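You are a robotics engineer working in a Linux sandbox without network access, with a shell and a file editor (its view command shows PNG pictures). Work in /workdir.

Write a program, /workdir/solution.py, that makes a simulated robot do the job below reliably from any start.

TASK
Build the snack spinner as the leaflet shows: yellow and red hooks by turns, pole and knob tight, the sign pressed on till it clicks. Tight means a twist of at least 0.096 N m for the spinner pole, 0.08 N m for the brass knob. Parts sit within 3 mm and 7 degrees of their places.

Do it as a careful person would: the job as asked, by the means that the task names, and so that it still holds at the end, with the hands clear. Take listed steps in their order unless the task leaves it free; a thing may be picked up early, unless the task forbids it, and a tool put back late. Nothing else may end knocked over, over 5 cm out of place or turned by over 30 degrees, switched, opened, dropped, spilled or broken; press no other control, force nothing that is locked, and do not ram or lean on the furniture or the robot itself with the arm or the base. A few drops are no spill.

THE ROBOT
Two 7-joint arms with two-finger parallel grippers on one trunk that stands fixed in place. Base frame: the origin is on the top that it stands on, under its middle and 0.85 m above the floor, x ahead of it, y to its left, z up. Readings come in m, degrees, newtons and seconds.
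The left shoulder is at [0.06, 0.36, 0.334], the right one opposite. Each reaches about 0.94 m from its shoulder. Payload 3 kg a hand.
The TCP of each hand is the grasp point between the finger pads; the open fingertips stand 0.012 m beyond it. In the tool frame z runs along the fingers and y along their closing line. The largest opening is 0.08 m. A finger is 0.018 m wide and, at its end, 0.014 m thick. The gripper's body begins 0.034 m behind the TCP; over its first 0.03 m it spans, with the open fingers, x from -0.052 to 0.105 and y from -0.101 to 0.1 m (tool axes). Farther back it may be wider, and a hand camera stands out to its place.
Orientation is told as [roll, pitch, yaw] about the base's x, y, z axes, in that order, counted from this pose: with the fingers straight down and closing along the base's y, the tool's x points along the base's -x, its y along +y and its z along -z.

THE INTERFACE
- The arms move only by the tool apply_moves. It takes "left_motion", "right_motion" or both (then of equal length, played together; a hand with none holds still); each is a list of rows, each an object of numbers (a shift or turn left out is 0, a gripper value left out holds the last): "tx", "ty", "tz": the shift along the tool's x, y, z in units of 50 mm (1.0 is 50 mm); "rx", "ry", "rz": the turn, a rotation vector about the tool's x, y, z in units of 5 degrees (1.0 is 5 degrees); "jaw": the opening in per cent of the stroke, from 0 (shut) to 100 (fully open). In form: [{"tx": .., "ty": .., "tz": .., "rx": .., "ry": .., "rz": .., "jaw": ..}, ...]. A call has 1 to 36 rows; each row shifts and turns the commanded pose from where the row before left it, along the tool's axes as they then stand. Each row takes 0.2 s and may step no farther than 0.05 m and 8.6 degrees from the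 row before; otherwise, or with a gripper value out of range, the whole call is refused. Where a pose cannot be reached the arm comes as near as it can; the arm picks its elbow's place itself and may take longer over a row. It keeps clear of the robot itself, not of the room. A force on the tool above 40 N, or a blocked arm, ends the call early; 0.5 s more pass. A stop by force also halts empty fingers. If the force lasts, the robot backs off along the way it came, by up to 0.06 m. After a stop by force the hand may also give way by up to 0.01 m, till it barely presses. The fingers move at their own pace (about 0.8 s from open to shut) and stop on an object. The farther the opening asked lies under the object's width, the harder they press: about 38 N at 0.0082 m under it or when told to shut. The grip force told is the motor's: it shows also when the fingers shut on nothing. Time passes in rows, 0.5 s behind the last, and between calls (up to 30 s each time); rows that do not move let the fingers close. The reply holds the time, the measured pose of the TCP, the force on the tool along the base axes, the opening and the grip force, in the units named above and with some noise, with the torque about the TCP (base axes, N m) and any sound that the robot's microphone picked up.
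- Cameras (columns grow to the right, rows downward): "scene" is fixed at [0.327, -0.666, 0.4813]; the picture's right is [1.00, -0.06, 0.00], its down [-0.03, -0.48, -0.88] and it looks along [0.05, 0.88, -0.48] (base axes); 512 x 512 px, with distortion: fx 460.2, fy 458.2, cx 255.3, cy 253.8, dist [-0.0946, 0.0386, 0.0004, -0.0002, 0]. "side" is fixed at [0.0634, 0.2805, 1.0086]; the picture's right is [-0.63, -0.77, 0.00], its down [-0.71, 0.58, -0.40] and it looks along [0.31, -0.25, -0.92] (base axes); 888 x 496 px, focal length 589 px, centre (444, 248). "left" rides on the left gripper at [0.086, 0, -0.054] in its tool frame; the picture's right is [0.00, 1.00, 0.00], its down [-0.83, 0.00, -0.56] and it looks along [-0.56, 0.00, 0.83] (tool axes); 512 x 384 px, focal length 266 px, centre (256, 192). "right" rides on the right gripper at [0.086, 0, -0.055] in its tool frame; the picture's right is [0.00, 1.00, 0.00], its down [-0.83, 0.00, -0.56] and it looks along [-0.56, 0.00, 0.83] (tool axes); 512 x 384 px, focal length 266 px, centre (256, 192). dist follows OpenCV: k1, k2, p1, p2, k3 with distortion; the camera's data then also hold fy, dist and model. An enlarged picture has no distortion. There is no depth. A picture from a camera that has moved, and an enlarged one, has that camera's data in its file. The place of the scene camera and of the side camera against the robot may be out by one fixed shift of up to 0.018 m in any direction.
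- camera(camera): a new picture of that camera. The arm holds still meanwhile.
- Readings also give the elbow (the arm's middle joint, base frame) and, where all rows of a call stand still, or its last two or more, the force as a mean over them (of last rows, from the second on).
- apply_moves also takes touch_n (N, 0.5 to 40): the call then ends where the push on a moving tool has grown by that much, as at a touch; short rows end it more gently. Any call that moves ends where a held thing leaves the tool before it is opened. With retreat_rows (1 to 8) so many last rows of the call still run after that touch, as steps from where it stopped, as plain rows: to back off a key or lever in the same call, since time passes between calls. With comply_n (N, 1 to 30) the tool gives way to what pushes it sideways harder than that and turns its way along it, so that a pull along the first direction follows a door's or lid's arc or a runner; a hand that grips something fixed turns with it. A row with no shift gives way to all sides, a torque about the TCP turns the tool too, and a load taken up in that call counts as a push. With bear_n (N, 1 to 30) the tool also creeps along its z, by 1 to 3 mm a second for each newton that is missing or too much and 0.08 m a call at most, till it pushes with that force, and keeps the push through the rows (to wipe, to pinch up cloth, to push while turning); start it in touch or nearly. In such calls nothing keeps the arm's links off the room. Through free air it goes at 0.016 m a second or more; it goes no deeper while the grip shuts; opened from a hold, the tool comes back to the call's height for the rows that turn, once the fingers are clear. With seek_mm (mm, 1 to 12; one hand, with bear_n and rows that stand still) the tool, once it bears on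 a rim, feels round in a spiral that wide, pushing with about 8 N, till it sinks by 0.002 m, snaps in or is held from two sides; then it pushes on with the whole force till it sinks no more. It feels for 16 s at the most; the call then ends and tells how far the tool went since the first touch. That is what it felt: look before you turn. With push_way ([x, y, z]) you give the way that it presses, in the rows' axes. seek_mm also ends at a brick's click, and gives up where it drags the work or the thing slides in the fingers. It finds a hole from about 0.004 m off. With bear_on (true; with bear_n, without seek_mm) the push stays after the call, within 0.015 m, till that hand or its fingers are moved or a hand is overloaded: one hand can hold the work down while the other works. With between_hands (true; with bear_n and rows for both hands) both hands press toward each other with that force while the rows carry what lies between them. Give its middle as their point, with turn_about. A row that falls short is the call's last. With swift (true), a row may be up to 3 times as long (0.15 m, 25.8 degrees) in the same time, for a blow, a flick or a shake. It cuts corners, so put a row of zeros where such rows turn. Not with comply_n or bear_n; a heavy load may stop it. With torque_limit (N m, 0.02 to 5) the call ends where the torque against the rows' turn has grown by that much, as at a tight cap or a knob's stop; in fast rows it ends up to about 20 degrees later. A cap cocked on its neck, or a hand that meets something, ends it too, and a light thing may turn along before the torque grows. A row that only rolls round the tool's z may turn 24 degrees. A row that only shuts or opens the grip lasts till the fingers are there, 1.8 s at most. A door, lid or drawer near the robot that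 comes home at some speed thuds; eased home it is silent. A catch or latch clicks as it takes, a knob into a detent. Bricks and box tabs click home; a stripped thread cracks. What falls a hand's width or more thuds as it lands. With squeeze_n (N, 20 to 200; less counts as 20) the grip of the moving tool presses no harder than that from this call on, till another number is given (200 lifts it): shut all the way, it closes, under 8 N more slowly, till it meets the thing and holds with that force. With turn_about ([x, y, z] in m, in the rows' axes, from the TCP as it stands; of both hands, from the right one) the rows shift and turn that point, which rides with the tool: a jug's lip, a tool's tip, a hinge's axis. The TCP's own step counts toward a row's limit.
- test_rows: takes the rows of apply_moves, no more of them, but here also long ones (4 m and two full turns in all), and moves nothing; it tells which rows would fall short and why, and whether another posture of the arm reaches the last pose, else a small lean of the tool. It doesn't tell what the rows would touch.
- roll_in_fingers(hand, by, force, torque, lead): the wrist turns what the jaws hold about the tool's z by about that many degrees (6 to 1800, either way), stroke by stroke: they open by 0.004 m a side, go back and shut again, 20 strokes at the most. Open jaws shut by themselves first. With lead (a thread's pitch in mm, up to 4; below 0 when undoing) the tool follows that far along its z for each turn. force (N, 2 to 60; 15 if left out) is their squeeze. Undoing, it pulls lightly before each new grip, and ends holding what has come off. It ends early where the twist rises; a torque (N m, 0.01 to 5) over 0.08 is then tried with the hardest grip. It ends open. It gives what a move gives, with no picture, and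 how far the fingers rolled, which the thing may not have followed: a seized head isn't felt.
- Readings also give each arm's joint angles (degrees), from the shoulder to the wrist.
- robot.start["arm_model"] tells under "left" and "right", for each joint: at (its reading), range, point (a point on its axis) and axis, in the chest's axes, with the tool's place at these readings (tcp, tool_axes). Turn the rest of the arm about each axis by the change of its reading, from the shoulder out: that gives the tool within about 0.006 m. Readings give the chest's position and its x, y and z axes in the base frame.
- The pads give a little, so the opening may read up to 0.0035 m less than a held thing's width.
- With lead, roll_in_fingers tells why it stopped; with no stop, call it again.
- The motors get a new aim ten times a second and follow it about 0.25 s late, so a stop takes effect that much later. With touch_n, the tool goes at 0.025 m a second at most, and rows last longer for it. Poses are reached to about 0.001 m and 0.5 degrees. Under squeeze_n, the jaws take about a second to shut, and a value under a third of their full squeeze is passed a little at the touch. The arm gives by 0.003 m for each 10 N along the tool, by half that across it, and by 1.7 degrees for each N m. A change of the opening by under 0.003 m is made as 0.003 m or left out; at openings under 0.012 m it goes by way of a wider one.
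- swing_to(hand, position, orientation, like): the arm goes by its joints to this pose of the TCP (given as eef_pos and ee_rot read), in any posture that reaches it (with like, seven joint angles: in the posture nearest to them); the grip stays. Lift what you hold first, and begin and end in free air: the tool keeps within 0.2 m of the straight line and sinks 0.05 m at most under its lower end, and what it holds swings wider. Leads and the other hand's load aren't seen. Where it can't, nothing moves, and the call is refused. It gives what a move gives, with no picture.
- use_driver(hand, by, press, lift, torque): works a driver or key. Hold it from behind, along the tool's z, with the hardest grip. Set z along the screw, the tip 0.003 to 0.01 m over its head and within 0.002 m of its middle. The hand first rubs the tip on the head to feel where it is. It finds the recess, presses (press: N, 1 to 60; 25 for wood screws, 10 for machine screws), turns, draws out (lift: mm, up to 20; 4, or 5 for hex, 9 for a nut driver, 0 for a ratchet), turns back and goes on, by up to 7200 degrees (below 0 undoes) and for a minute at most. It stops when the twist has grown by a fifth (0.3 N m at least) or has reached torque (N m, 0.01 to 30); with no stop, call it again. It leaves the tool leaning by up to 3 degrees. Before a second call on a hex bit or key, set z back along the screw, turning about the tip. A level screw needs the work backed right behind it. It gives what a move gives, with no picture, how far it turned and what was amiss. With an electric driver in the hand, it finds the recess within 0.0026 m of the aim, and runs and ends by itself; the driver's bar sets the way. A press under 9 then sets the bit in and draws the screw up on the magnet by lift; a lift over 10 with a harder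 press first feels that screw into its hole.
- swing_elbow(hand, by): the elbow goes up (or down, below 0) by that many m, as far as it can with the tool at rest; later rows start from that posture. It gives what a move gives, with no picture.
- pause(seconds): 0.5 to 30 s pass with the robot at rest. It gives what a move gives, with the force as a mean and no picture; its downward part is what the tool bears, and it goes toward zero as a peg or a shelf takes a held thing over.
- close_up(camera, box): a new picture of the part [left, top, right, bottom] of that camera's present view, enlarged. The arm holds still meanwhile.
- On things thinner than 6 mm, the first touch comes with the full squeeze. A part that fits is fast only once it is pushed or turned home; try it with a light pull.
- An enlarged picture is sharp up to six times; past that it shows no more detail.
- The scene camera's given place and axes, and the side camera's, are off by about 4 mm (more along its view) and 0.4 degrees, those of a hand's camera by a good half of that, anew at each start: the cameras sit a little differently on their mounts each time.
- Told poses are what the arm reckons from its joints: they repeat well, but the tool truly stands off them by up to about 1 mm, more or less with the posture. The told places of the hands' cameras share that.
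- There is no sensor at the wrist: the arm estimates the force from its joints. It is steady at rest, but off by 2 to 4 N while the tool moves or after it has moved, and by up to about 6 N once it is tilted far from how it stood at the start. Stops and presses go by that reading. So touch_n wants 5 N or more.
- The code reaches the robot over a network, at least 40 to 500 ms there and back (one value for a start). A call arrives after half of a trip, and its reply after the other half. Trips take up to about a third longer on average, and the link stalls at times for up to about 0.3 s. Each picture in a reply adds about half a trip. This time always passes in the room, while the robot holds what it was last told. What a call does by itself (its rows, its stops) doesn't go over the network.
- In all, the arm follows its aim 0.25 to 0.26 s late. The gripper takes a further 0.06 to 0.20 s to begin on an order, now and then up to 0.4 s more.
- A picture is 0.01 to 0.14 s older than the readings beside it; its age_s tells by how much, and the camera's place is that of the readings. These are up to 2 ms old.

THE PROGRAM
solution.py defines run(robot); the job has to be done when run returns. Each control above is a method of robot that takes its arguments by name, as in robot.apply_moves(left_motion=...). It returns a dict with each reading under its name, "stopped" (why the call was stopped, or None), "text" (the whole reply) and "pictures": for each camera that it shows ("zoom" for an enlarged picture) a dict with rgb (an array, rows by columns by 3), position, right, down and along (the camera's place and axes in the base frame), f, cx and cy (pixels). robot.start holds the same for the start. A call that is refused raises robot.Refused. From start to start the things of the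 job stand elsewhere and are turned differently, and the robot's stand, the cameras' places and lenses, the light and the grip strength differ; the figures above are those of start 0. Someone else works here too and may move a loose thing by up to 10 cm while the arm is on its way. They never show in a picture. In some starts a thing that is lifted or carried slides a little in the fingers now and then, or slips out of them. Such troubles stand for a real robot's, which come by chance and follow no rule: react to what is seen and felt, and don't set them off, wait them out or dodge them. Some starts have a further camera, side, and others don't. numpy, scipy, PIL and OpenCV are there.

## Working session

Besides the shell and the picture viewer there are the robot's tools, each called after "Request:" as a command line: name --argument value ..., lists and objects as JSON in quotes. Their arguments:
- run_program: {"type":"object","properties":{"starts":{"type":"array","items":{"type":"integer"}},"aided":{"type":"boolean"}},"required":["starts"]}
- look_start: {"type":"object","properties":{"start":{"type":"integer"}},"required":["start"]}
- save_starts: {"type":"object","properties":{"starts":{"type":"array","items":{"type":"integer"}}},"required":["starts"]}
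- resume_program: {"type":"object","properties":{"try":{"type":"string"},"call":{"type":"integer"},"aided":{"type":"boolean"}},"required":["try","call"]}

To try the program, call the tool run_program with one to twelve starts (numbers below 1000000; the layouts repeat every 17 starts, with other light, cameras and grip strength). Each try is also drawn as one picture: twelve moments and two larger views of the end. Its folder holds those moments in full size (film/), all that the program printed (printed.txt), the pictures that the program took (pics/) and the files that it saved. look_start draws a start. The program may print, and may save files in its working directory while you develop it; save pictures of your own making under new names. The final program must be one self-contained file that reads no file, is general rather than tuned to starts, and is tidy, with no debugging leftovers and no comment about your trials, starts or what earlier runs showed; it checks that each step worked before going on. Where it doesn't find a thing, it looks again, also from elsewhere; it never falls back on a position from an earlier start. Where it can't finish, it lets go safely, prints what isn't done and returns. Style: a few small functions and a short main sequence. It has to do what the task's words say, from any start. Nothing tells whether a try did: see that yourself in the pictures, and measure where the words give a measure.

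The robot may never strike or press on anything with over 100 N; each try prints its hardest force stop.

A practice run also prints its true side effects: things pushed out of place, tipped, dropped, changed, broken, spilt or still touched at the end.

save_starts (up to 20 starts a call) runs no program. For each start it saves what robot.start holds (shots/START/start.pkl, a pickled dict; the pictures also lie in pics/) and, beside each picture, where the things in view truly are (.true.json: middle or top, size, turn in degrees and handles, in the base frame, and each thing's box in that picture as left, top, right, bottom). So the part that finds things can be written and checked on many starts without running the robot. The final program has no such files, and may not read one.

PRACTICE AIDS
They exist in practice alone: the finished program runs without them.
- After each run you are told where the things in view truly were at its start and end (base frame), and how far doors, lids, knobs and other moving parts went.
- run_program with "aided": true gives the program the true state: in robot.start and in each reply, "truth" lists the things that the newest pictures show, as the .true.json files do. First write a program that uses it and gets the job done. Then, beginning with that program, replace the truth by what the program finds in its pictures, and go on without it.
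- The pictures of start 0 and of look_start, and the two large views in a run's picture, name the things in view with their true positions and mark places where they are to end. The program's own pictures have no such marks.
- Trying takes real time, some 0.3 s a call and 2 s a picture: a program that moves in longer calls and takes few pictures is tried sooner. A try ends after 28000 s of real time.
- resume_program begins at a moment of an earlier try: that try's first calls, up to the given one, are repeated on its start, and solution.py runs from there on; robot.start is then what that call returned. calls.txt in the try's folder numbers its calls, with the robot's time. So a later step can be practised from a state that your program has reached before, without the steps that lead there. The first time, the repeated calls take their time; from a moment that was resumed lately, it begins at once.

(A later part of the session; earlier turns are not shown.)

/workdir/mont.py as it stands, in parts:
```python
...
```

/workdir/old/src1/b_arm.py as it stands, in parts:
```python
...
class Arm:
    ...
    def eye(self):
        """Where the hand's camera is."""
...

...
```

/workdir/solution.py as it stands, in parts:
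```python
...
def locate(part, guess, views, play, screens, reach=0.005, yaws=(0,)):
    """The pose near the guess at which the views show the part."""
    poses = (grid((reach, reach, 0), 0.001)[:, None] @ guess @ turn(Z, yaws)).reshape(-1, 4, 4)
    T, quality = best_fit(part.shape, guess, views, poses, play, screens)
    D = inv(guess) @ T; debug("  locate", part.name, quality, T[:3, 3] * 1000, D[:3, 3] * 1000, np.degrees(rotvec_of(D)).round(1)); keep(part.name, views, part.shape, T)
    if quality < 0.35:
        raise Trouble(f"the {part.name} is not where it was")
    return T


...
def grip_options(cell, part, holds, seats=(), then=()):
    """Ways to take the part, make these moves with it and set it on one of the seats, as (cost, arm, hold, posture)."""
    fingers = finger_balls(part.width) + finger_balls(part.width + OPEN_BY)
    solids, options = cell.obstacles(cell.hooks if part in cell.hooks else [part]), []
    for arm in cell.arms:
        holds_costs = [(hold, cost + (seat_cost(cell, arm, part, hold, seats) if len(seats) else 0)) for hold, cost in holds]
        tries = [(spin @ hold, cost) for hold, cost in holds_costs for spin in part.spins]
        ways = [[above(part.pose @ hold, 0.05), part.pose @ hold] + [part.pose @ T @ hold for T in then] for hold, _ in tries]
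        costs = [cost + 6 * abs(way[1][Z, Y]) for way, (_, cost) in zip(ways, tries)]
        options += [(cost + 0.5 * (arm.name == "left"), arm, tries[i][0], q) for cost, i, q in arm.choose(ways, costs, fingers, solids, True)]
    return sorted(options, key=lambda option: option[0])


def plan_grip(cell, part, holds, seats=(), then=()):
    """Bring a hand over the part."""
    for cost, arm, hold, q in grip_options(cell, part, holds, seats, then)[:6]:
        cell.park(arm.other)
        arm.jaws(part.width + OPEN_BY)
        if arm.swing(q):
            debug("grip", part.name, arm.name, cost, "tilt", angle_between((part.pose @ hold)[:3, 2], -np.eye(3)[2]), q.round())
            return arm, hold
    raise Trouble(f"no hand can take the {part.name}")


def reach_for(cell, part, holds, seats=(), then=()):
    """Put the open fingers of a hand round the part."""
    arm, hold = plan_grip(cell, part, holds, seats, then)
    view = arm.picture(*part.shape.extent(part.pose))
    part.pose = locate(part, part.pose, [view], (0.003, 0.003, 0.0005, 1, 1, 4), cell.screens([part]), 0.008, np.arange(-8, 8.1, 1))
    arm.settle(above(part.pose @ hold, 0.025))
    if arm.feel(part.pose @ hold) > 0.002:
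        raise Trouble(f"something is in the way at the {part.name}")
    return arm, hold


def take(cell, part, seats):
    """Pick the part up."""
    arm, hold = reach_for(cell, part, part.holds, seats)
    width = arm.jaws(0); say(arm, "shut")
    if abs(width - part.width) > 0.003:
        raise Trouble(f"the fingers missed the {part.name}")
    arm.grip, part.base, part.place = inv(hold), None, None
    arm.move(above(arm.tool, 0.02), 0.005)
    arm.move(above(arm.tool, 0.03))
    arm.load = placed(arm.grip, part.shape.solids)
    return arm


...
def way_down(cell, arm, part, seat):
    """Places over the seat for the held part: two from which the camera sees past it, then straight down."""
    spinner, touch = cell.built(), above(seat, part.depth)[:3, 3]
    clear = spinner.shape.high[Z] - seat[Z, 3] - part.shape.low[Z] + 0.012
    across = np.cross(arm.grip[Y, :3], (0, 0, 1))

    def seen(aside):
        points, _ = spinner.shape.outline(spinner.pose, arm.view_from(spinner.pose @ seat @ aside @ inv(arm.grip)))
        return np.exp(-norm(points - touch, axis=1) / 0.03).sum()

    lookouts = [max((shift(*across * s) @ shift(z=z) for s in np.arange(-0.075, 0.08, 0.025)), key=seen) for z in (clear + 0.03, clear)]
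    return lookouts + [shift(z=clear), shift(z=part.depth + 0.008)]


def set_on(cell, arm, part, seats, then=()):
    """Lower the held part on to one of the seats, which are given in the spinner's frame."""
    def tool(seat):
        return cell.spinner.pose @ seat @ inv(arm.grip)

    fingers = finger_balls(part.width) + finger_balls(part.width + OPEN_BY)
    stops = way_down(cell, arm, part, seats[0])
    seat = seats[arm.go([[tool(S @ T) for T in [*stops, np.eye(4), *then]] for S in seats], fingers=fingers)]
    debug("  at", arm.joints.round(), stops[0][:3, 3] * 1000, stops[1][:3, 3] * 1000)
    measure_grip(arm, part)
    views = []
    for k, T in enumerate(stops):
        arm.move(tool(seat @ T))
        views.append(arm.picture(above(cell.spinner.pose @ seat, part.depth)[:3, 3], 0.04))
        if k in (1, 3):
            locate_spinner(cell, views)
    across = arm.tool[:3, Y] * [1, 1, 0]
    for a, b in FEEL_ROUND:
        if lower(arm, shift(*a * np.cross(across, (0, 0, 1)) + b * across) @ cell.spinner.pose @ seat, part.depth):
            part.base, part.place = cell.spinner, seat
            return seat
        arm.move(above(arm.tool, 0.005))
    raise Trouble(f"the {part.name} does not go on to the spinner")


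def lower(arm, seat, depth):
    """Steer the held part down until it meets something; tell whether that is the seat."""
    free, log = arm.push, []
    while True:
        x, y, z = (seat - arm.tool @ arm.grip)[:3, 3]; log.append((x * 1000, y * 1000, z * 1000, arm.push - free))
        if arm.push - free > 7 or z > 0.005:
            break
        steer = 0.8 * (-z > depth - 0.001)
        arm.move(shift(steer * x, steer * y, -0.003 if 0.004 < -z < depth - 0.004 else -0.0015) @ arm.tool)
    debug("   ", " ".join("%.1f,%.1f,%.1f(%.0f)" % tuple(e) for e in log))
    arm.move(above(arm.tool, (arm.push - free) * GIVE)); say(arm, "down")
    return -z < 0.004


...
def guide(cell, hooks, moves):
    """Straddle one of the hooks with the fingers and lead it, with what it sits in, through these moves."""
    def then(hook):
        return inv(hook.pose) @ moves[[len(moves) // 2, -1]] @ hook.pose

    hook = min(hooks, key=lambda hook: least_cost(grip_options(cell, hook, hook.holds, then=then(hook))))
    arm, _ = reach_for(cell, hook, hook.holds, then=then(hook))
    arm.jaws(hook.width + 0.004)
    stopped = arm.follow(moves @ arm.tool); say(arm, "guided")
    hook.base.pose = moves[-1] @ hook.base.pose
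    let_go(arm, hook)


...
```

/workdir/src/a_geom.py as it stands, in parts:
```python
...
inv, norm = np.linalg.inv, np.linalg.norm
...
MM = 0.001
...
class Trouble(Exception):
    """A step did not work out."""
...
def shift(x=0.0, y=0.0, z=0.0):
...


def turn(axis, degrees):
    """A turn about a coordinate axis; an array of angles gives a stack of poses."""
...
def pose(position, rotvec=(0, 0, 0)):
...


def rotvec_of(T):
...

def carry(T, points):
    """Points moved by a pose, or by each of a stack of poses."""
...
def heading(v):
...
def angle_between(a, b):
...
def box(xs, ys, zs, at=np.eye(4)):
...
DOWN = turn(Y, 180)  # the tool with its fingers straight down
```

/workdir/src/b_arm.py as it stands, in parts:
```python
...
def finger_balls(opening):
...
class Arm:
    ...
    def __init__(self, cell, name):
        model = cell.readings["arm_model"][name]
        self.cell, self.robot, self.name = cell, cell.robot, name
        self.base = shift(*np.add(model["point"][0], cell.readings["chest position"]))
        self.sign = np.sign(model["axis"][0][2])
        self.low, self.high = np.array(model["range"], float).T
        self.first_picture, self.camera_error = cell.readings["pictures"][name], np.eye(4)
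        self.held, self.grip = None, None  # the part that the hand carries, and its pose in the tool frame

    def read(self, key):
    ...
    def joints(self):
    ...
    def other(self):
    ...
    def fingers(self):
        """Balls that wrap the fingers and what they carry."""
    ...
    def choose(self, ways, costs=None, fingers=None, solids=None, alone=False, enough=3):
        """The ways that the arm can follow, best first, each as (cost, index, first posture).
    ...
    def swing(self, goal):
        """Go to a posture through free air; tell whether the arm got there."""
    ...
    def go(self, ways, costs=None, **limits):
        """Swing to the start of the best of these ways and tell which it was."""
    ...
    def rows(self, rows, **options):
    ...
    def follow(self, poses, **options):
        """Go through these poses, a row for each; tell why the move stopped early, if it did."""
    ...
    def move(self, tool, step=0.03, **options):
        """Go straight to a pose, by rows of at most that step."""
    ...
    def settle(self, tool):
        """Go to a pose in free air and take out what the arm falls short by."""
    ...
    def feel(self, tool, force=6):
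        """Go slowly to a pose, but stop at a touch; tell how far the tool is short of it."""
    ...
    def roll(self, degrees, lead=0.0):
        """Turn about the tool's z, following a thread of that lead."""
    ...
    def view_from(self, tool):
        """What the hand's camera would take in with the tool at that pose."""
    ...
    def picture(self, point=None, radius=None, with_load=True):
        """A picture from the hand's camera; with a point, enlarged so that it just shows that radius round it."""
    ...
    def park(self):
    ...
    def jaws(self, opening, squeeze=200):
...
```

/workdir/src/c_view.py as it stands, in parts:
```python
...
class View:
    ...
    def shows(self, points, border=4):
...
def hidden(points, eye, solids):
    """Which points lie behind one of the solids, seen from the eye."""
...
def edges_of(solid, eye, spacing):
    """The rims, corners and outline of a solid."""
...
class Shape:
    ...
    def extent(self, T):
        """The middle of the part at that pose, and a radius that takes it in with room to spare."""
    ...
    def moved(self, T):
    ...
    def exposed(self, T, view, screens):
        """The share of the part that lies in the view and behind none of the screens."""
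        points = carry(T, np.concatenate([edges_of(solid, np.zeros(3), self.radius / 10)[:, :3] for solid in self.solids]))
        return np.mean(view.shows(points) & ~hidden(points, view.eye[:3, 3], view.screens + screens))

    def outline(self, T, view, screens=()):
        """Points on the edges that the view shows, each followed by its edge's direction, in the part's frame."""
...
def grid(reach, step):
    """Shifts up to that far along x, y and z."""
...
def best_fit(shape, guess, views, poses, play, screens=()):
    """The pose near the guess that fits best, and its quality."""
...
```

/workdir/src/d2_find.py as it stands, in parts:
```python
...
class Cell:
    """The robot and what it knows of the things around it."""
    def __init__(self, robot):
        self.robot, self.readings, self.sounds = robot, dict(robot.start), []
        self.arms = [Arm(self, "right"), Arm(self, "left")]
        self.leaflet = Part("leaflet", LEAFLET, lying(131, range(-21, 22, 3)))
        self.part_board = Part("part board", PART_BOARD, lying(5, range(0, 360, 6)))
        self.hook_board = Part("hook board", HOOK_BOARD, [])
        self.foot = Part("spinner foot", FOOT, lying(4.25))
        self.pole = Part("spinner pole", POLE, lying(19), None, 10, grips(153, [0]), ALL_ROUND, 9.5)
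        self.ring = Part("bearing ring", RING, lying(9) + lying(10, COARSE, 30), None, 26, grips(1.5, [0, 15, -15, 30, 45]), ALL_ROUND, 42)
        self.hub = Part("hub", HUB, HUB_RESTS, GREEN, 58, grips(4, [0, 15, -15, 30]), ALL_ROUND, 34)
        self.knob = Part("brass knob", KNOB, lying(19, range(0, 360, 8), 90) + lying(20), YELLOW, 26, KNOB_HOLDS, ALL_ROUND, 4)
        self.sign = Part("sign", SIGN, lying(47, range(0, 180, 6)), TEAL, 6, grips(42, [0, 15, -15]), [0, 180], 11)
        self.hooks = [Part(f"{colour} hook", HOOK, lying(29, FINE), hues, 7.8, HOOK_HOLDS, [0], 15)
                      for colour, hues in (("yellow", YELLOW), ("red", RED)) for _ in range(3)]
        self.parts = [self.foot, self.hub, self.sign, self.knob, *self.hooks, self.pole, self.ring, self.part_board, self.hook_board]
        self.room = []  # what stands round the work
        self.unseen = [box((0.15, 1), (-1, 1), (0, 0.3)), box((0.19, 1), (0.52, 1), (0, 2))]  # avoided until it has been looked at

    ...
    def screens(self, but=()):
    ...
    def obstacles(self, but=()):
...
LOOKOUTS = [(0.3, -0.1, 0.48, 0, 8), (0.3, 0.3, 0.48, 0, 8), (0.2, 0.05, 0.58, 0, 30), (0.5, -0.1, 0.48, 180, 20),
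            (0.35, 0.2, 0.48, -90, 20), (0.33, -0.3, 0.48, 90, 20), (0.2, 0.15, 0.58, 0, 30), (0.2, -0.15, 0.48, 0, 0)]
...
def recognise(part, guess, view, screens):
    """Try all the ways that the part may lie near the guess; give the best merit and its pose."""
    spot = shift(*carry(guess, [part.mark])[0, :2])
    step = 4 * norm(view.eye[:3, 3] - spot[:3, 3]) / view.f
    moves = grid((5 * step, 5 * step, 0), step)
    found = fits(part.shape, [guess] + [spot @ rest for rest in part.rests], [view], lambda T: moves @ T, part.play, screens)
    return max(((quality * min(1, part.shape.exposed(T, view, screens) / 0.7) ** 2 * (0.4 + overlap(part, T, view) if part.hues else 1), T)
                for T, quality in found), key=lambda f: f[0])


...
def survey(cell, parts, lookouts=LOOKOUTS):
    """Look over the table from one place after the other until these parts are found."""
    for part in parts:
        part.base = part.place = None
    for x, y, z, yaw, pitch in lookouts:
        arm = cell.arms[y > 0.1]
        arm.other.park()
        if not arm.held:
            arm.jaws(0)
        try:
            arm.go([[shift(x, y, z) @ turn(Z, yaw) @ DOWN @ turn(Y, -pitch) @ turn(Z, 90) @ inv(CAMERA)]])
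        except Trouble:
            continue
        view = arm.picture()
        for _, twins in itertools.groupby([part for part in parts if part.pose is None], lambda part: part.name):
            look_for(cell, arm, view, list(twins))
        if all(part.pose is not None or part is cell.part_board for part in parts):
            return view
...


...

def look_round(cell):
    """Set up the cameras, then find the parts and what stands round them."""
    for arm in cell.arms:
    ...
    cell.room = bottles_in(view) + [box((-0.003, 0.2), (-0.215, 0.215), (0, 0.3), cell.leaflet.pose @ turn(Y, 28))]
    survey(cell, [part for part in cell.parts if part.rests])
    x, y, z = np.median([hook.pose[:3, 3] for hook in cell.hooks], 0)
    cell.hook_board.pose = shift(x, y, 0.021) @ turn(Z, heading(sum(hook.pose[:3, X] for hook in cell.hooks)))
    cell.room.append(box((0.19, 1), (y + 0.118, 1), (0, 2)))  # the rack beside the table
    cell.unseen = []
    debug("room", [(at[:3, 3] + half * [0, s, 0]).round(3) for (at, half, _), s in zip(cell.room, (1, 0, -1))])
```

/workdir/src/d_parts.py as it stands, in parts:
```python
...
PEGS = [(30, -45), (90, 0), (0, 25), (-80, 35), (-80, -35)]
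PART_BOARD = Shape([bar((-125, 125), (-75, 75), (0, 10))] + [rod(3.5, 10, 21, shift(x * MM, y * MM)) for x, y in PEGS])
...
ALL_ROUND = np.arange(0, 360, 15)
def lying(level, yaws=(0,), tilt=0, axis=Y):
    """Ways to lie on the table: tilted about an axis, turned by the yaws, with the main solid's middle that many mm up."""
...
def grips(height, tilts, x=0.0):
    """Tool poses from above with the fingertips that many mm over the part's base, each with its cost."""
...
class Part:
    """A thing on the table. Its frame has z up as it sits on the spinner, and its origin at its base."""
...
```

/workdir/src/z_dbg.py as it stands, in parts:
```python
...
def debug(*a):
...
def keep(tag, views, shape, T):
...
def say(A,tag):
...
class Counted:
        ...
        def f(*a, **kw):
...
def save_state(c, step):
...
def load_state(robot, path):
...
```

```bash
cd /workdir && python3 - <<'EOF'
import re
p='src/c_view.py'; s=open(p).read()
s=s.replace('''        """The share of the part that lies in the view and behind none of the screens."""
        points = carry(T, np.concatenate([edges_of(solid, np.zeros(3), self.radius / 10)[:, :3] for solid in self.solids]))
        return np.mean(view.shows(points) & ~hidden(points, view.eye[:3, 3], view.screens + screens))
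''','''        """How well the view can show the part: 1 if all of it is in the picture and little of it behind the screens."""
        points = carry(T, np.concatenate([edges_of(solid, np.zeros(3), self.radius / 10)[:, :3] for solid in self.solids]))
        return np.mean(view.shows(points)) * min(1, np.mean(~hidden(points, view.eye[:3, 3], view.screens + screens)) / 0.7)
''')
open(p,'w').write(s)
p='src/d2_find.py'; s=open(p).read()
s=s.replace("quality * min(1, part.shape.exposed(T, view, screens) / 0.7) ** 2 *","quality * part.shape.exposed(T, view, screens) ** 2 *")
s=s.replace('''Part("part board", PART_BOARD, lying(5, range(0, 360, 6)))''','''Part("part board", PART_BOARD, [])''')
s=s.replace("if all(part.pose is not None or part is cell.part_board for part in parts):","if all(part.pose is not None for part in parts):")
s=s.replace('''    survey(cell, [part for part in cell.parts if part.rests])
    x, y, z = np.median([hook.pose[:3, 3] for hook in cell.hooks], 0)
    cell.hook_board.pose = shift(x, y, 0.021) @ turn(Z, heading(sum(hook.pose[:3, X] for hook in cell.hooks)))
    cell.room.append(box((0.19, 1), (y + 0.118, 1), (0, 2)))  # the rack beside the table
''','''    survey(cell, [cell.foot, cell.hub, cell.sign, cell.knob, cell.pole, cell.ring])
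    boards = shift(*cell.sign.pose[:2, 3]) @ turn(Z, heading(cell.sign.pose[:3, X]) + np.array([90, -90])) @ shift(*np.multiply(PEGS[1], -MM))
    cell.part_board.pose = min(boards, key=lambda T: norm(carry(T, [(*PEGS[0], 0)] * np.array(MM)) - cell.pole.pose[:3, 3]))
    find_hooks(cell)
    cell.room.append(box((0.19, 1), (cell.hook_board.pose[Y, 3] + 0.118, 1), (0, 2)))  # the rack beside the table
''')
s=s.replace('''def look_round(cell):''','''def find_hooks(cell):
    """Find the hooks, and by them their board."""
    survey(cell, cell.hooks, LOOKOUTS[1:] + LOOKOUTS[:1])
    x, y, _ = np.median([hook.pose[:3, 3] for hook in cell.hooks], 0)
    cell.hook_board.pose = shift(x, y, 0.021) @ turn(Z, heading(sum(hook.pose[:3, X] for hook in cell.hooks)))
    for hook in cell.hooks:
        hook.base, hook.pose = cell.hook_board, hook.pose


def look_round(cell):''')
open(p,'w').write(s)
p='src/b_arm.py'; s=open(p).read()
s=s.replace('''        self.held, self.grip = None, None  # the part that the hand carries, and its pose in the tool frame
''','''        self.held, self.grip, self.source = None, None, None  # the part carried, its pose in the tool frame and where it was taken
''')
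open(p,'w').write(s)
EOF
cat > src/e_job.py <<'EOF'


# ---------------------------------------------------------------- handling

GIVE = 0.0003  # how far the arm gives for each newton
OPEN_BY = 0.014  # how much wider than a part the fingers open
FEEL_ROUND = sorted(grid((0.0026, 0.0013, 0), 0.0013)[:, :2, 3], key=lambda p: norm(p * [1, 2.1]))  # along and across the camera's view
STROKE = turn(Z, [-30, -60, -90, -120])


def above(T, height):
    return shift(z=height) @ T


def differ(a, b, distance, degrees):
    change = inv(a) @ b
    return norm(change[:3, 3]) > distance or np.degrees(norm(rotvec_of(change))) > degrees


def locate(part, views, play, screens, reach, yaws=(0,)):
    """Find the part anew, near where it is thought to be."""
    poses = (grid(reach, 0.001)[:, None] @ part.pose @ turn(Z, yaws)).reshape(-1, 4, 4)
    T, quality = best_fit(part.shape, part.pose, views, poses, play, screens)
    D = inv(part.pose) @ T; debug("  locate", part.name, quality, T[:3, 3] * 1000, D[:3, 3] * 1000, np.degrees(rotvec_of(D)).round(1)); keep("%s %.2f" % (part.name, quality), views, part.shape, T)
    if quality < 0.27:
        part.base = part.place = None
        raise Trouble(f"the {part.name} is not where it was")
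    part.pose = T


def locate_spinner(cell, views, but=None):
    spinner = cell.spinner(but)
    yaws = np.arange(-30, 31, 3) if cell.hub.base and but is not cell.hub else (0,)
    try:
        locate(spinner, views, (0.003, 0.003, 0.0007, 0.1, 0.1, 30), but.solids if but else [], (0.008, 0.008, 0), yaws)
    finally:
        cell.foot.pose = spinner.pose


def fingers_round(part):
    return finger_balls(part.width) + finger_balls(part.width + OPEN_BY)


def least_cost(options):
    return options[0][0] if options else 99


def grip_options(cell, part, holds, seats=(), then=()):
    """Ways to take the part, make these moves with it and set it on one of the seats, as (cost, arm, hold, posture)."""
    def seat_cost(arm, hold):
        ways = [[above(cell.foot.pose @ seat @ hold, height) for height in (part.depth + 0.04, 0)] for seat in seats]
        return least_cost(arm.choose(ways, None, fingers_round(part), cell.obstacles(cell.hooks + [part]), True, 1)) if ways else 0

    solids, options = cell.obstacles(cell.hooks if part in cell.hooks else [part]), []
    for arm in [arm for arm in cell.arms if not arm.held]:
        holds_costs = [(hold, cost + seat_cost(arm, hold)) for hold, cost in holds]
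        tries = [(spin @ hold, cost) for hold, cost in holds_costs for spin in part.spins]
        ways = [[above(part.pose @ hold, 0.05), part.pose @ hold] + [part.pose @ T @ hold for T in then] for hold, _ in tries]
        costs = [cost + 6 * abs(way[1][Z, Y]) + 0.5 * (arm.name == "left") for way, (_, cost) in zip(ways, tries)]
        options += [(cost, arm, tries[i][0], q) for cost, i, q in arm.choose(ways, costs, fingers_round(part), solids, True)]
    return sorted(options, key=lambda option: option[0])


def hover(cell, part, *plan):
    """Bring a hand over the part, in the best way for what is planned with it."""
    for cost, arm, hold, q in grip_options(cell, part, *plan)[:6]:
        arm.other.park()
        arm.jaws(part.width + OPEN_BY)
        if arm.swing(q):
            debug("grip", part.name, arm.name, cost, "tilt", angle_between((part.pose @ hold)[:3, 2], -np.eye(3)[2]), q.round(), "t", cell.readings["time_s"])
            return arm, hold
    raise Trouble(f"no hand can take the {part.name}")


def reach_for(cell, part, holds, seats=(), then=()):
    """Put the open fingers of a hand round the part."""
    def look(reach):
        middle, radius = part.shape.extent(part.pose)
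        view = arm.picture(middle, max(radius, 5 * reach))
        locate(part, [view], part.play, cell.screens([part]), (reach, reach, 0), np.arange(-10, 11) if len(part.spins) < 3 else (0,))

    for _ in range(3):
        arm, hold = hover(cell, part, holds, seats, then)
        planned = part.pose
        look(0.01)
        if not differ(planned, part.pose, 0.008, 8):
            break
    arm.settle(above(part.pose @ hold, 0.025))
    look(0.004)
    if arm.feel(part.pose @ hold) > 0.002:
        raise Trouble(f"something is in the way at the {part.name}")
    return arm, hold


def take(cell, part, seats):
    """Pick the part up."""
    arm, hold = reach_for(cell, part, part.holds, seats)
    width = arm.jaws(0); say(arm, "shut")
    if abs(width - part.width) > 0.003:
        raise Trouble(f"the fingers missed the {part.name}")
    arm.held, arm.grip, arm.source = part, inv(hold), part.pose
    part.base = part.place = None
    arm.move(above(arm.tool, 0.02), 0.005)
    arm.move(above(arm.tool, 0.03))
    return arm


def measure_grip(arm):
    """Find how the held part really lies in the fingers."""
    T, shape = arm.tool @ arm.grip, arm.held.shape.moved(arm.grip)
    views = [arm.picture(*arm.held.shape.extent(T), with_load=False), arm.picture(T[:3, 3], 0.025, with_load=False)]
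    pitches = np.arange(-12, 12, np.degrees(0.0006 / shape.radius))
    slides = (grid((0.007, 0, 0.009), 0.001)[:, None] @ turn(Y, pitches)).reshape(-1, 4, 4)
    tool, quality = best_fit(shape, arm.tool, views, arm.tool @ slides, (0.001, 0.0003, 0.003, 0.5, 2, 1))
    D = inv(arm.tool) @ tool; debug("  held", arm.held.name, quality, D[:3, 3] * 1000, np.degrees(rotvec_of(D)).round(1)); keep("held %.2f" % quality, views, shape, tool)
    if quality < 0.2:
        raise Trouble(f"the {arm.held.name} does not show between the fingers")
    arm.grip = inv(arm.tool) @ tool @ arm.grip


def way_down(cell, arm, seat):
    """Places over the seat for the held part: two from which the camera sees past it, then straight down."""
    part, spinner = arm.held, cell.spinner()
    clear = spinner.shape.high[Z] - seat[Z, 3] - part.shape.low[Z] + 0.012
    across = np.cross(arm.grip[Y, :3], (0, 0, 1))

    def seen(aside):
        edges = spinner.shape.outline(spinner.pose, arm.view_from(spinner.pose @ seat @ aside @ inv(arm.grip)))
        return np.exp(-norm(edges[:, :3] - above(seat, part.depth)[:3, 3], axis=1) / 0.03).sum()

    lookouts = [max((shift(*across * s) @ shift(z=z) for s in np.arange(-0.075, 0.08, 0.025)), key=seen) for z in (clear + 0.03, clear)]
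    return lookouts + [shift(z=clear), shift(z=part.depth + 0.008)]


def lower(arm, seat):
    """Steer the held part down until it meets something; tell whether it has gone into the seat."""
    free, depth, log = arm.push, arm.held.depth, []
    while True:
        x, y, height = (arm.tool @ arm.grip - seat)[:3, 3]; log.append((x * 1000, y * 1000, height * 1000, arm.push - free))
        if arm.push - free > 7 or height < -0.005:
            break
        steer = -0.8 * (height > depth - 0.001)
        arm.move(shift(steer * x, steer * y, -0.003 if 0.004 < height < depth - 0.004 else -0.0015) @ arm.tool)
    debug("   ", " ".join("%.1f,%.1f,%.1f(%.0f)" % tuple(e) for e in log[4::3] + log[-2:]))
    arm.move(above(arm.tool, (arm.push - free) * GIVE)); say(arm, "down")
    return height < max(0.55 * depth, depth - 0.01)


def bring(cell, part, seats, then=()):
    """Set the part on one of the seats, which are given in the foot's frame. The fingers stay shut on it."""
    def tool(T):
        return cell.foot.pose @ T @ inv(arm.grip)

    arm = next((arm for arm in cell.arms if arm.held is part), None) or take(cell, part, seats)
    stops, views = way_down(cell, arm, seats[0]), []
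    seat = seats[arm.go([[tool(seat @ T) for T in [*stops, np.eye(4), *then]] for seat in seats], fingers=fingers_round(part))]
    debug("  at", arm.joints.round(), stops[0][:3, 3] * 1000, stops[1][:3, 3] * 1000, "t", cell.readings["time_s"])
    for k, T in enumerate(stops):
        if k in (0, 3):
            measure_grip(arm)
        arm.move(tool(seat @ T))
        views.append(arm.picture(above(cell.foot.pose @ seat, part.depth)[:3, 3], 0.04))
        if k in (1, 3):
            locate_spinner(cell, views)
    across = arm.tool[:3, Y] * [1, 1, 0]
    for a, b in FEEL_ROUND:
        if lower(arm, shift(*a * np.cross(across, (0, 0, 1)) + b * across) @ cell.foot.pose @ seat):
            arm.held, part.base, part.place = None, cell.foot, seat
            return arm
        arm.move(above(arm.tool, 0.005))
        measure_grip(arm)
    raise Trouble(f"the {part.name} does not go on to the spinner")


def let_go(arm):
    arm.held = None
    arm.jaws(min(arm.read("width"), 0.06) + OPEN_BY)
    arm.move(above(arm.tool, 0.05), 0.015)


def check_seat(cell, arm, part):
    """Look whether the part sits where it should."""
    seat, (middle, radius) = part.place, part.shape.extent(part.pose)
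    views = [arm.picture(middle, radius + 0.02), arm.picture(part.pose[:3, 3], 0.035)]
    locate_spinner(cell, views, part)
    locate(part, views, (0.001, 0.001, 0.01, 3, 3, 5), cell.screens([part]), (0.001, 0.001, part.depth))
    if norm((part.place - seat)[:3, 3]) > 0.003 or angle_between(part.place[:3, Z], seat[:3, Z]) > 6:
        raise Trouble(f"the {part.name} is not seated")
    part.place[:3, 3] = seat[:3, 3]


def screw(arm, part, hold, lead, squeeze, twist):
    """Turn the part that is between the fingers, stroke by stroke, until they slip on it with that twist."""
    start, twists = shift(*(part.pose @ hold)[:3, 3]) @ turn(Z, heading(-arm.tool[:3, X])) @ DOWN, []
    while len(twists) < 3 or min(twists[-3:]) < 0.06 or np.mean(twists[-3:]) < twist:
        if len(twists) == 30:
            raise Trouble(f"the {part.name} does not get tight")
        if twists:
            arm.roll(-120, lead)
            arm.settle(start)
        arm.jaws(0, squeeze)
        if twists:
            arm.roll(120, lead)
        else:
            arm.follow([part.pose @ turn(Z, -a) @ shift(z=-a / 360 * lead) @ inv(part.pose) @ arm.tool for a in range(8, 121, 8)])
        loaded = arm.read("torque")[Z]
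        arm.jaws(part.width + 0.008)
        twists.append(loaded - arm.read("torque")[Z])
    debug("  twists", np.array(twists), arm.cell.sounds)
    let_go(arm)


def guide(cell, hooks, moves):
    """Straddle one of the hooks with the fingers and lead it, with what it sits in, through these moves."""
    def then(hook):
        return inv(hook.pose) @ moves[[len(moves) // 2, -1]] @ hook.pose

    hook = min(hooks, key=lambda hook: least_cost(grip_options(cell, hook, hook.holds, then=then(hook))))
    place = hook.place
    arm, _ = reach_for(cell, hook, hook.holds, then=then(hook))
    arm.jaws(hook.width + 0.004)
    arm.follow(moves @ arm.tool); say(arm, "guided")
    hook.base.pose, hook.place = moves[-1] @ hook.base.pose, place
    let_go(arm)
    return arm


# ---------------------------------------------------------------- the steps

def seats_at(height, yaws=ALL_ROUND):
    return list(turn(Z, yaws) @ shift(z=height * MM))


def fit_pole(cell, pole):
    arm = reach_for(cell, pole, pole.holds, then=STROKE)[0] if pole.base else bring(cell, pole, seats_at(26.5), STROKE)
    screw(arm, pole, pole.holds[0][0], 0.0015, 200, 0.11)
    pole.place = shift(z=0.022)
    check_seat(cell, arm, pole)


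def put_on(cell, part, seats):
    arm = bring(cell, part, seats)
    let_go(arm)
    check_seat(cell, arm, part)


def fit_knob(cell, knob):
    if not knob.base:
        let_go(bring(cell, knob, seats_at(209.5)))
    arm, hold = reach_for(cell, knob, grips(6, [0]), then=STROKE)
    screw(arm, knob, hold, 0.001, 20, 0.11)
    knob.place = shift(z=0.204)
    check_seat(cell, arm, knob)


def slide_board(cell, board):
    """Where the nearest hook is too close to the robot for a hand, slide its board a little away."""
    hook, home, costs = min(cell.hooks, key=lambda hook: hook.pose[X, 3]), board.pose, {}
    for distance in (0, 0.01, 0.02, 0.03):
        board.pose = shift(distance) @ home
        costs[distance] = least_cost(grip_options(cell, hook, hook.holds)) + 40 * distance + 2 * (distance > 0)
    board.pose, distance = home, min(costs, key=costs.get); debug("slide", np.array(list(costs.values())))
    if distance:
        guide(cell, cell.hooks, np.array([shift(x) for x in np.linspace(0, distance + 0.008, 11)[1:]]))


def hole(cell, k):
    return cell.hub.place @ turn(Z, 60 * k) @ shift(0.019, 0, 0.022)


def free_holes(cell, hook):
    """The holes that keep the colours by turns."""
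    hung = {round(heading(carry(inv(cell.hub.place), [h.place[:3, 3]])[0]) / 60) % 6: h for h in cell.hooks if h.base is cell.foot and h is not hook}
    return [k for k in range(6) if k not in hung and all((k - j) % 2 == (h.name != hook.name) for j, h in hung.items())]


def turn_hub(cell, hook):
    """Turn the hub until a hole for the hook is where a hand can put it in."""
    hung = [h for h in cell.hooks if h.base is cell.foot and h is not hook]
    costs = [least_cost(grip_options(cell, hook, hook.holds, [hole(cell, k / 2)])) for k in range(12)]
    _, steps = min((costs[(2 * k + n) % 12] + 0.3 * abs(n) + 1.2 * (n != 0), n) for k in free_holes(cell, hook) for n in range(-6, 7) if hung or not n); debug("hub", np.array(costs), free_holes(cell, hook), steps)
    while steps:
        n = np.clip(steps, -2, 2)
        guide(cell, hung, cell.foot.pose @ turn(Z, np.linspace(0, 30 * n, 13)[1:]) @ inv(cell.foot.pose))
        steps -= n


def hang(cell, hook):
    if hook.pose is not None:
        turn_hub(cell, hook)
    put_on(cell, hook, [hole(cell, k) for k in free_holes(cell, hook)])


def press_sign(cell, sign):
    cell.sounds = []
    arm = bring(cell, sign, seats_at(233.5, heading(cell.hub.place[:3, X]) + np.arange(0, 360, 60)))
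    for force in (10, 15, 20, 25, 30):
        if "snap" not in cell.sounds:
            arm.rows([{}] * 5, bear_n=force); say(arm, "bear %d" % force)
    let_go(arm)
    if "snap" not in cell.sounds:
        raise Trouble("the sign did not click")
    check_seat(cell, arm, sign)


def recover(cell):
    """Get the hands clear, and look for whatever has been lost from sight."""
    for arm in cell.arms:
        if arm.tool[Z, 3] < 0.33:
            if arm.held:
                arm.move(above(arm.tool, 0.05), 0.015)
            else:
                let_go(arm)
    lost = [part for part in cell.parts if part.place is None and all(arm.held is not part for arm in cell.arms)]
    if lost:
        survey(cell, lost)


def persist(cell, step, part, *details):
    """Carry out a step, and try again where it goes wrong."""
    for attempt in range(5):
        try:
            if attempt:
                recover(cell)
            return step(cell, part, *details)
        except Trouble as trouble:
            print(f"{part.name}: {trouble}")
    raise Trouble(f"gave up at the {part.name}")


def plan(cell):
    return [(fit_pole, cell.pole), (put_on, cell.ring, seats_at(172)), (put_on, cell.hub, seats_at(180)), (fit_knob, cell.knob),
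            (slide_board, cell.hook_board), (lambda cell, _: find_hooks(cell), cell.hook_board), *[(hang, hook) for hook in cell.hooks], (press_sign, cell.sign)]
EOF
cat > main.py <<'EOF'


def run(robot):
    if RESUME:
        cell, first = load_state(robot, RESUME)
    else:
        cell, first = Cell(Counted(robot)), 0
        look_round(cell)
    try:
        for k, step in enumerate(plan(cell)):
            if first <= k < LAST:
                save_state(cell, k)
                persist(cell, *step)
        save_state(cell, min(k + 1, LAST))
        print("DONE")
    except Trouble as trouble:
        print("FAILED", trouble)
    for arm in cell.arms:
        arm.park()
EOF
cat > mk.sh <<'EOF'
# usage: sh mk.sh [checkpoint|-] [last step] [extra files]
cd /workdir; R=${1:--}; L=${2:-99}; [ $# -gt 1 ] && shift 2 || shift $#
cat src/a_geom.py src/b_arm.py src/c_view.py src/d_parts.py src/d2_find.py src/e_job.py src/z_dbg.py main.py "$@" > solution.py
if [ "$R" = - ]; then echo "RESUME, LAST = None, $L" >> solution.py; else echo "RESUME, LAST = '/workdir/$R', $L" >> solution.py; fi
python3 -m pyflakes solution.py 2>/dev/null
EOF
sh mk.sh; tail -3 solution.py; python3 -c "import solution"
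```

```text
    for arm in cell.arms:
        arm.park()
RESUME, LAST = None, 99
```

Request:
run_program --starts '[3,0]'

```text
start 3: the program ran to its end; ended at 261 s after 187 calls; force stops 0; side effects: none; picture: runs/044_start3/film.png
truly, at the start (base frame, m): spinner foot middle [0.274, 0.104, 0.018], turned -131.0 degrees; bearing ring middle [0.259, -0.153, 0.014], turned 135.0 degrees; spinner hub middle [0.356, -0.095, 0.021], turned -87.0 degrees; yellow hook middle [0.245, 0.354, 0.023], turned -90.0 degrees; yellow hook middle [0.285, 0.354, 0.023], turned -90.0 degrees; red hook middle [0.325, 0.354, 0.023], turned -90.0 degrees; red hook middle [0.365, 0.354, 0.023], turned -90.0 degrees; yellow hook middle [0.405, 0.354, 0.023], turned -90.0 degrees; red hook middle [0.445, 0.354, 0.023], turned -90.0 degrees; spinner pole middle [0.389, -0.163, 0.106], turned -87.0 degrees; brass knob middle [0.325, -0.174, 0.023], turned 39.0 degrees; snack sign middle [0.447, -0.116, 0.042], turned -87.0 degrees; spinner leaflet middle [0.62, 0.066, 0.133], turned -88.0 degrees; right curtain middle [0.176, 0.723, 0.359], slid to 0.6446 (shut 0.0, open 0.806); hook board middle [0.345, 0.35, 0.011], turned -90.0 degrees; bean packet middle [0.18, 0.59, 0.06], turned -90.0 degrees
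truly, at the end (base frame, m): spinner foot middle [0.274, 0.104, 0.018], turned -132.0 degrees; bearing ring middle [0.259, -0.153, 0.014], turned 135.0 degrees; spinner hub middle [0.356, -0.095, 0.021], turned -87.0 degrees; yellow hook middle [0.245, 0.354, 0.023], turned -90.0 degrees; yellow hook middle [0.285, 0.354, 0.023], turned -90.0 degrees; red hook middle [0.325, 0.354, 0.023], turned -90.0 degrees; red hook middle [0.365, 0.354, 0.023], turned -90.0 degrees; yellow hook middle [0.405, 0.354, 0.023], turned -90.0 degrees; red hook middle [0.445, 0.354, 0.023], turned -90.0 degrees; spinner pole middle [0.274, 0.104, 0.118], turned -57.0 degrees; brass knob middle [0.324, -0.172, 0.023], turned 121.0 degrees; snack sign middle [0.447, -0.116, 0.042], turned -87.0 degrees; crown cap middle [0.392, -0.351, 0.273], turned -76.0 degrees; crown cap middle [0.49, -0.343, 0.273], turned -52.0 degrees; crown cap middle [0.513, -0.463, 0.273], turned -112.0 degrees
truly, parts that move: right curtain slides from 0 (shut) to 806 (open) mm: 644.6 at the start, 644.6 to 644.6 on the way, 644.6 at the end; ring pull turns from 0 (shut) to 85 (open) degrees: -0 at the start, -0 to -0 on the way, -0 at the end
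 0.  85. -45.]
  look leaflet [0.68] [597.  63. 131.   0.]
  look spinner foot [0.69] [274. 102.  18.   0.]
  look hub [1.06] [356. -96.  20.   0.]
  look sign [0.78] [ 448. -116.   37.    1.]
  look brass knob [0.59] [ 326. -175.   19.   90.]
  look spinner pole [0.56] [ 390. -164.  104.    0.]
  look bearing ring [0.67] [ 258. -154.   11.   10.]
refused right [ 26. -16.   7. 125.  16.  93.  30.] [  0. -60.   0. 125.   0.  85. -45.]
refused right [ 13. -38.   3. 125.   8.  89.  -7.] [  0. -60.   0. 125.   0.  85. -45.]
  look yellow hook [0.61 0.52 0.55] [283. 354.  22.   1.] [403. 354.  20.   1.] [242. 355.  19.   2.]
  look red hook [0.22 0.16 0.15 0.11 0.49 0.51 0.57 0.09 0.18 0.11] [443. 354.  21.   1.] [323. 354.  22.   1.] [363. 354.  20.   0.]
room [array([ 0.6 , -0.32,  0.14]), array([0.684, 0.067, 0.086]), array([0.595, 0.522, 1.   ])]
== checkpoint 0 call 40 t 41.4
refused left [  5. -29.   3. 136.   5.  99.   7.] [  0. -60.   0. 125.   0.  85. -45.]
grip spinner pole right 1.11 tilt 0.3 [ 15. -19.  17. 156.   8.  43. -65.] t 82.8
  locate spinner pole 0.55 [ 390.58 -164.34    9.21] [0.95 0.15 0.77] [-0.1 -0.3  0. ]
  locate spinner pole 0.52 [ 389.75 -162.41    7.86] [-0.84  1.93 -1.33] [0.  0.1 0. ]
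  shut t=91 [ 389.  -162.1  172.3] F [ 1.6  0.3 -0.9] w 9.9 g 28.9 | None | 
  at [ 43.   5.  27. 127.  -3.  48. -48.] [ 0.  50.  51.5] [ 0.  25.  21.5] t 96.1
  held spinner pole 0.51 [-0.36  0.09 -0.85] [-0.  -0.1 -0. ]
  locate spinner 0.67 [274.17 103.89   0.09] [-0.2   1.72  0.29] [-0. -0. -0.]
  held spinner pole 0.56 [-0.24  0.08 -0.25] [ 0.1  0.1 -0. ]
  locate spinner 0.69 [274.22 103.83   0.4 ] [ 0.05 -0.06  0.31] [ 0. -0. -0.]
    -0.2,-0.1,12.1(2) 0.0,-0.4,6.9(1) -0.3,-0.2,1.2(1) -1.1,0.3,-2.4(1) -1.0,0.4,-2.4(6) -1.1,0.7,-2.4(8)
  down t=122 [273.3 104.5 188.4] F [-1.6  4.2  0.6] w 9.9 g 28.7 | None | 
  twists [-0.05 -0.01  0.   -0.02 -0.03 -0.04 -0.01 -0.02  0.01  0.12  0.11  0.14] []
  locate spinner 0.82 [274.61 103.28   0.13] [ 0.39 -0.55 -0.27] [0. 0. 0.]
  locate spinner pole 0.56 [274.85 103.37  19.89] [ 0.24  0.1  -2.24] [-0.2  0.5 -0. ]
== checkpoint 1 call 175 t 245.8
bearing ring: no hand can take the bearing ring
bearing ring: no hand can take the bearing ring
bearing ring: no hand can take the bearing ring
bearing ring: no hand can take the bearing ring
bearing ring: no hand can take the bearing ring
FAILED gave up at the bearing ring
refused right [ 21. -34.  12. 125.   1.  74.   9.] [  0. -60.   0. 125.   0.  85. -45.]

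start 0: the program ran to its end; ended at 410 s after 323 calls; force stops 0; side effects: none; picture: runs/044_start0/film.png
truly, at the start (base frame, m): spinner foot middle [0.313, 0.119, 0.018], turned -63.0 degrees; bearing ring middle [0.206, -0.225, 0.004], turned 179.0 degrees; spinner hub middle [0.375, -0.047, 0.019], turned -82.0 degrees; yellow hook middle [0.245, 0.354, 0.023], turned -90.0 degrees; yellow hook middle [0.285, 0.354, 0.023], turned -90.0 degrees; red hook middle [0.325, 0.354, 0.023], turned -90.0 degrees; red hook middle [0.365, 0.354, 0.023], turned -90.0 degrees; yellow hook middle [0.405, 0.354, 0.023], turned -90.0 degrees; red hook middle [0.445, 0.354, 0.023], turned -90.0 degrees; spinner pole middle [0.392, -0.176, 0.106], turned -88.0 degrees; brass knob middle [0.23, 0.065, 0.013], turned 87.0 degrees; snack sign middle [0.45, -0.128, 0.042], turned -88.0 degrees; spinner leaflet middle [0.613, 0.038, 0.133], turned -94.0 degrees; right curtain middle [0.175, 0.723, 0.359], slid to 0.6446 (shut 0.0, open 0.806); bean packet middle [0.18, 0.59, 0.06], turned -90.0 degrees; hook board middle [0.345, 0.35, 0.011], turned -90.0 degrees
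truly, at the end (base frame, m): spinner foot middle [0.313, 0.118, 0.018], turned -64.0 degrees; bearing ring middle [0.313, 0.119, 0.176], turned 155.0 degrees; spinner hub middle [0.313, 0.119, 0.191], turned -168.0 degrees; yellow hook middle [0.245, 0.354, 0.023], turned -90.0 degrees; yellow hook middle [0.285, 0.354, 0.023], turned -90.0 degrees; red hook middle [0.325, 0.354, 0.023], turned -90.0 degrees; red hook middle [0.365, 0.354, 0.023], turned -90.0 degrees; yellow hook middle [0.405, 0.354, 0.023], turned -90.0 degrees; red hook middle [0.445, 0.354, 0.023], turned -90.0 degrees; spinner pole middle [0.313, 0.118, 0.118], turned -58.0 degrees; brass knob middle [0.23, 0.065, 0.013], turned 85.0 degrees; snack sign middle [0.45, -0.128, 0.042], turned -88.0 degrees; crown cap middle [0.392, -0.351, 0.273], turned -76.0 degrees; crown cap middle [0.421, -0.485, 0.273], turned -98.0 degrees; crown cap middle [0.49, -0.343, 0.273], turned -52.0 degrees; crown cap middle [0.513, -0.463, 0.273], turned -112.0 degrees
truly, parts that move: right curtain slides from 0 (shut) to 806 (open) mm: 644.6 at the start, 644.6 to 644.6 on the way, 644.6 at the end; ring pull turns from 0 (shut) to 85 (open) degrees: -0 at the start, -0 to -0 on the way, -0 at the end
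7. 126. -37.  60. -64.] [64.95 37.5  83.48] [21.65 12.5  53.48] t 280.5
  held bearing ring 0.61 [-0.49  0.12  0.31] [-0.1 -0.2 -0.1]
  locate spinner 0.69 [311.72 118.66  -0.61] [-1.84  0.53 -0.62] [  0.1   0.1 -38.7]
  held bearing ring 0.65 [ 0.38  0.17 -0.56] [-0.1  0.3 -0.1]
  locate spinner 0.68 [311.97 118.9   -1.12] [ 0.04  0.34 -0.51] [  0.1   0.  -17.6]
    -0.2,0.0,45.0(0) -0.3,0.1,40.8(0) -0.2,0.6,34.2(-0) 0.1,0.0,24.9(1) 0.3,-0.1,16.0(2) 0.2,-0.2,7.0(-1) 0.2,-0.2,1.5(-0) 0.4,-0.0,0.9(10) 0.2,-0.1,1.0(5) 0.4,-0.0,0.9(10)
  down t=313 [311.7 119.9 188.1] F [ 0.  -2.5  2.8] w 24.3 g 38.1 | None | 
  locate spinner 0.71 [312.09 119.23  -0.84] [-0.2   0.29  0.27] [  0.    0.  -18.5]
  locate bearing ring 0.7 [312.3  118.85 172.06] [ 0.25 -0.05  0.91] [-0.   0.3  0. ]
== checkpoint 2 call 238 t 315.7
grip hub right 2.5 tilt 16.8 [ 48.  17.  -1. 139. -20.  37. -33.] t 326.2
  locate hub 0.82 [374.61 -50.29   7.71] [ 1.25 -0.36  0.77] [-0.2 -0.3  0.2]
  locate hub 0.82 [374.68 -50.4    7.94] [-0.14  0.13  0.19] [-0.   0.1 -0.1]
  shut t=336 [374.6 -45.8  23.3] F [-0.4  0.5  0.3] w 57.9 g 38.1 | None | 
  at [ 61.  10.  -0. 115.   0.  55.  15.] [ 25.   -43.3   75.48] [ 12.5  -21.65  45.48] t 342.3
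  held hub 0.85 [0.19 0.27 0.38] [ 0.  -0.3 -0.1]
  locate spinner 0.57 [313.34 118.85  -0.91] [ 0.69  1.1  -0.07] [  0.1  -0.1 -32.7]
  held hub 0.86 [ 0.27 -0.07 -0.29] [ 0.1 -0.1 -0. ]
  locate spinner 0.67 [313.65 118.48  -0.92] [ 0.26  0.41 -0.01] [  0.2  -0.1 -16.4]
    0.2,0.1,36.5(1) -0.6,0.2,32.3(0) -0.6,0.4,25.7(2) -0.3,0.3,17.3(0) -0.3,0.2,7.8(0) -0.3,0.3,0.7(1) -0.2,0.4,0.6(6) -0.1,0.5,0.6(8)
  down t=373 [313.3 118.8 195.8] F [ 0.5 -0.4  3.8] w 57.9 g 37.8 | None | 
  locate spinner 0.63 [313.8  117.66  -0.55] [0.59 0.59 0.37] [  0.2  -0.1 -19.4]
  locate hub 0.58 [313.24 118.47 179.3 ] [ 0.38 -0.07 -0.15] [ 0.2  0.1 -0.1]
== checkpoint 3 call 291 t 375.8
grip brass knob right 3.56 tilt 0.4 [ 74.  16.  -5. 146.   5.  19.  71.] t 384.5
  locate brass knob 0.66 [210.64  66.56  10.24] [ 6.47  2.18 -0.55] [ 0.3 -0.1  0. ]
  locate brass knob 0.62 [210.41  67.28  10.93] [-0.69  0.69 -0.32] [ 0.5 -0.5  0. ]
brass knob: something is in the way at the brass knob
brass knob: no hand can take the brass knob
brass knob: no hand can take the brass knob
brass knob: no hand can take the brass knob
brass knob: no hand can take the brass knob
FAILED gave up at the brass knob
refused right [ 36. -33.  -2. 134.   0.  64.  15.] [  0. -60.   0. 125.   0.  85. -45.]
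```

```bash
cd /workdir && ls runs/044_start0/k*.jpg | wc -l; tail -32 runs/044_start0/calls.txt | head -22; python3 mont.py /tmp/m.png 3 0 $(ls runs/044_start0/k*.jpg | tail -2) $(ls runs/044_start3/k*.jpg | sed -n '14,17p')
```

```text
66
280 367.8 s apply_moves
281 368.6 s apply_moves
282 369.4 s apply_moves
283 370.2 s apply_moves
284 370.9 s apply_moves
285 371.7 s apply_moves
286 372.5 s apply_moves
287 373.2 s apply_moves
288 374.4 s apply_moves
289 375.8 s apply_moves
290 375.9 s close_up
291 376.0 s close_up
292 381.3 s apply_moves
293 383.0 s swing_to
294 384.5 s swing_to
295 384.6 s close_up
296 386.1 s apply_moves
297 386.9 s apply_moves
298 386.9 s close_up
299 389.9 s apply_moves
300 390.9 s apply_moves
301 391.8 s apply_moves
```

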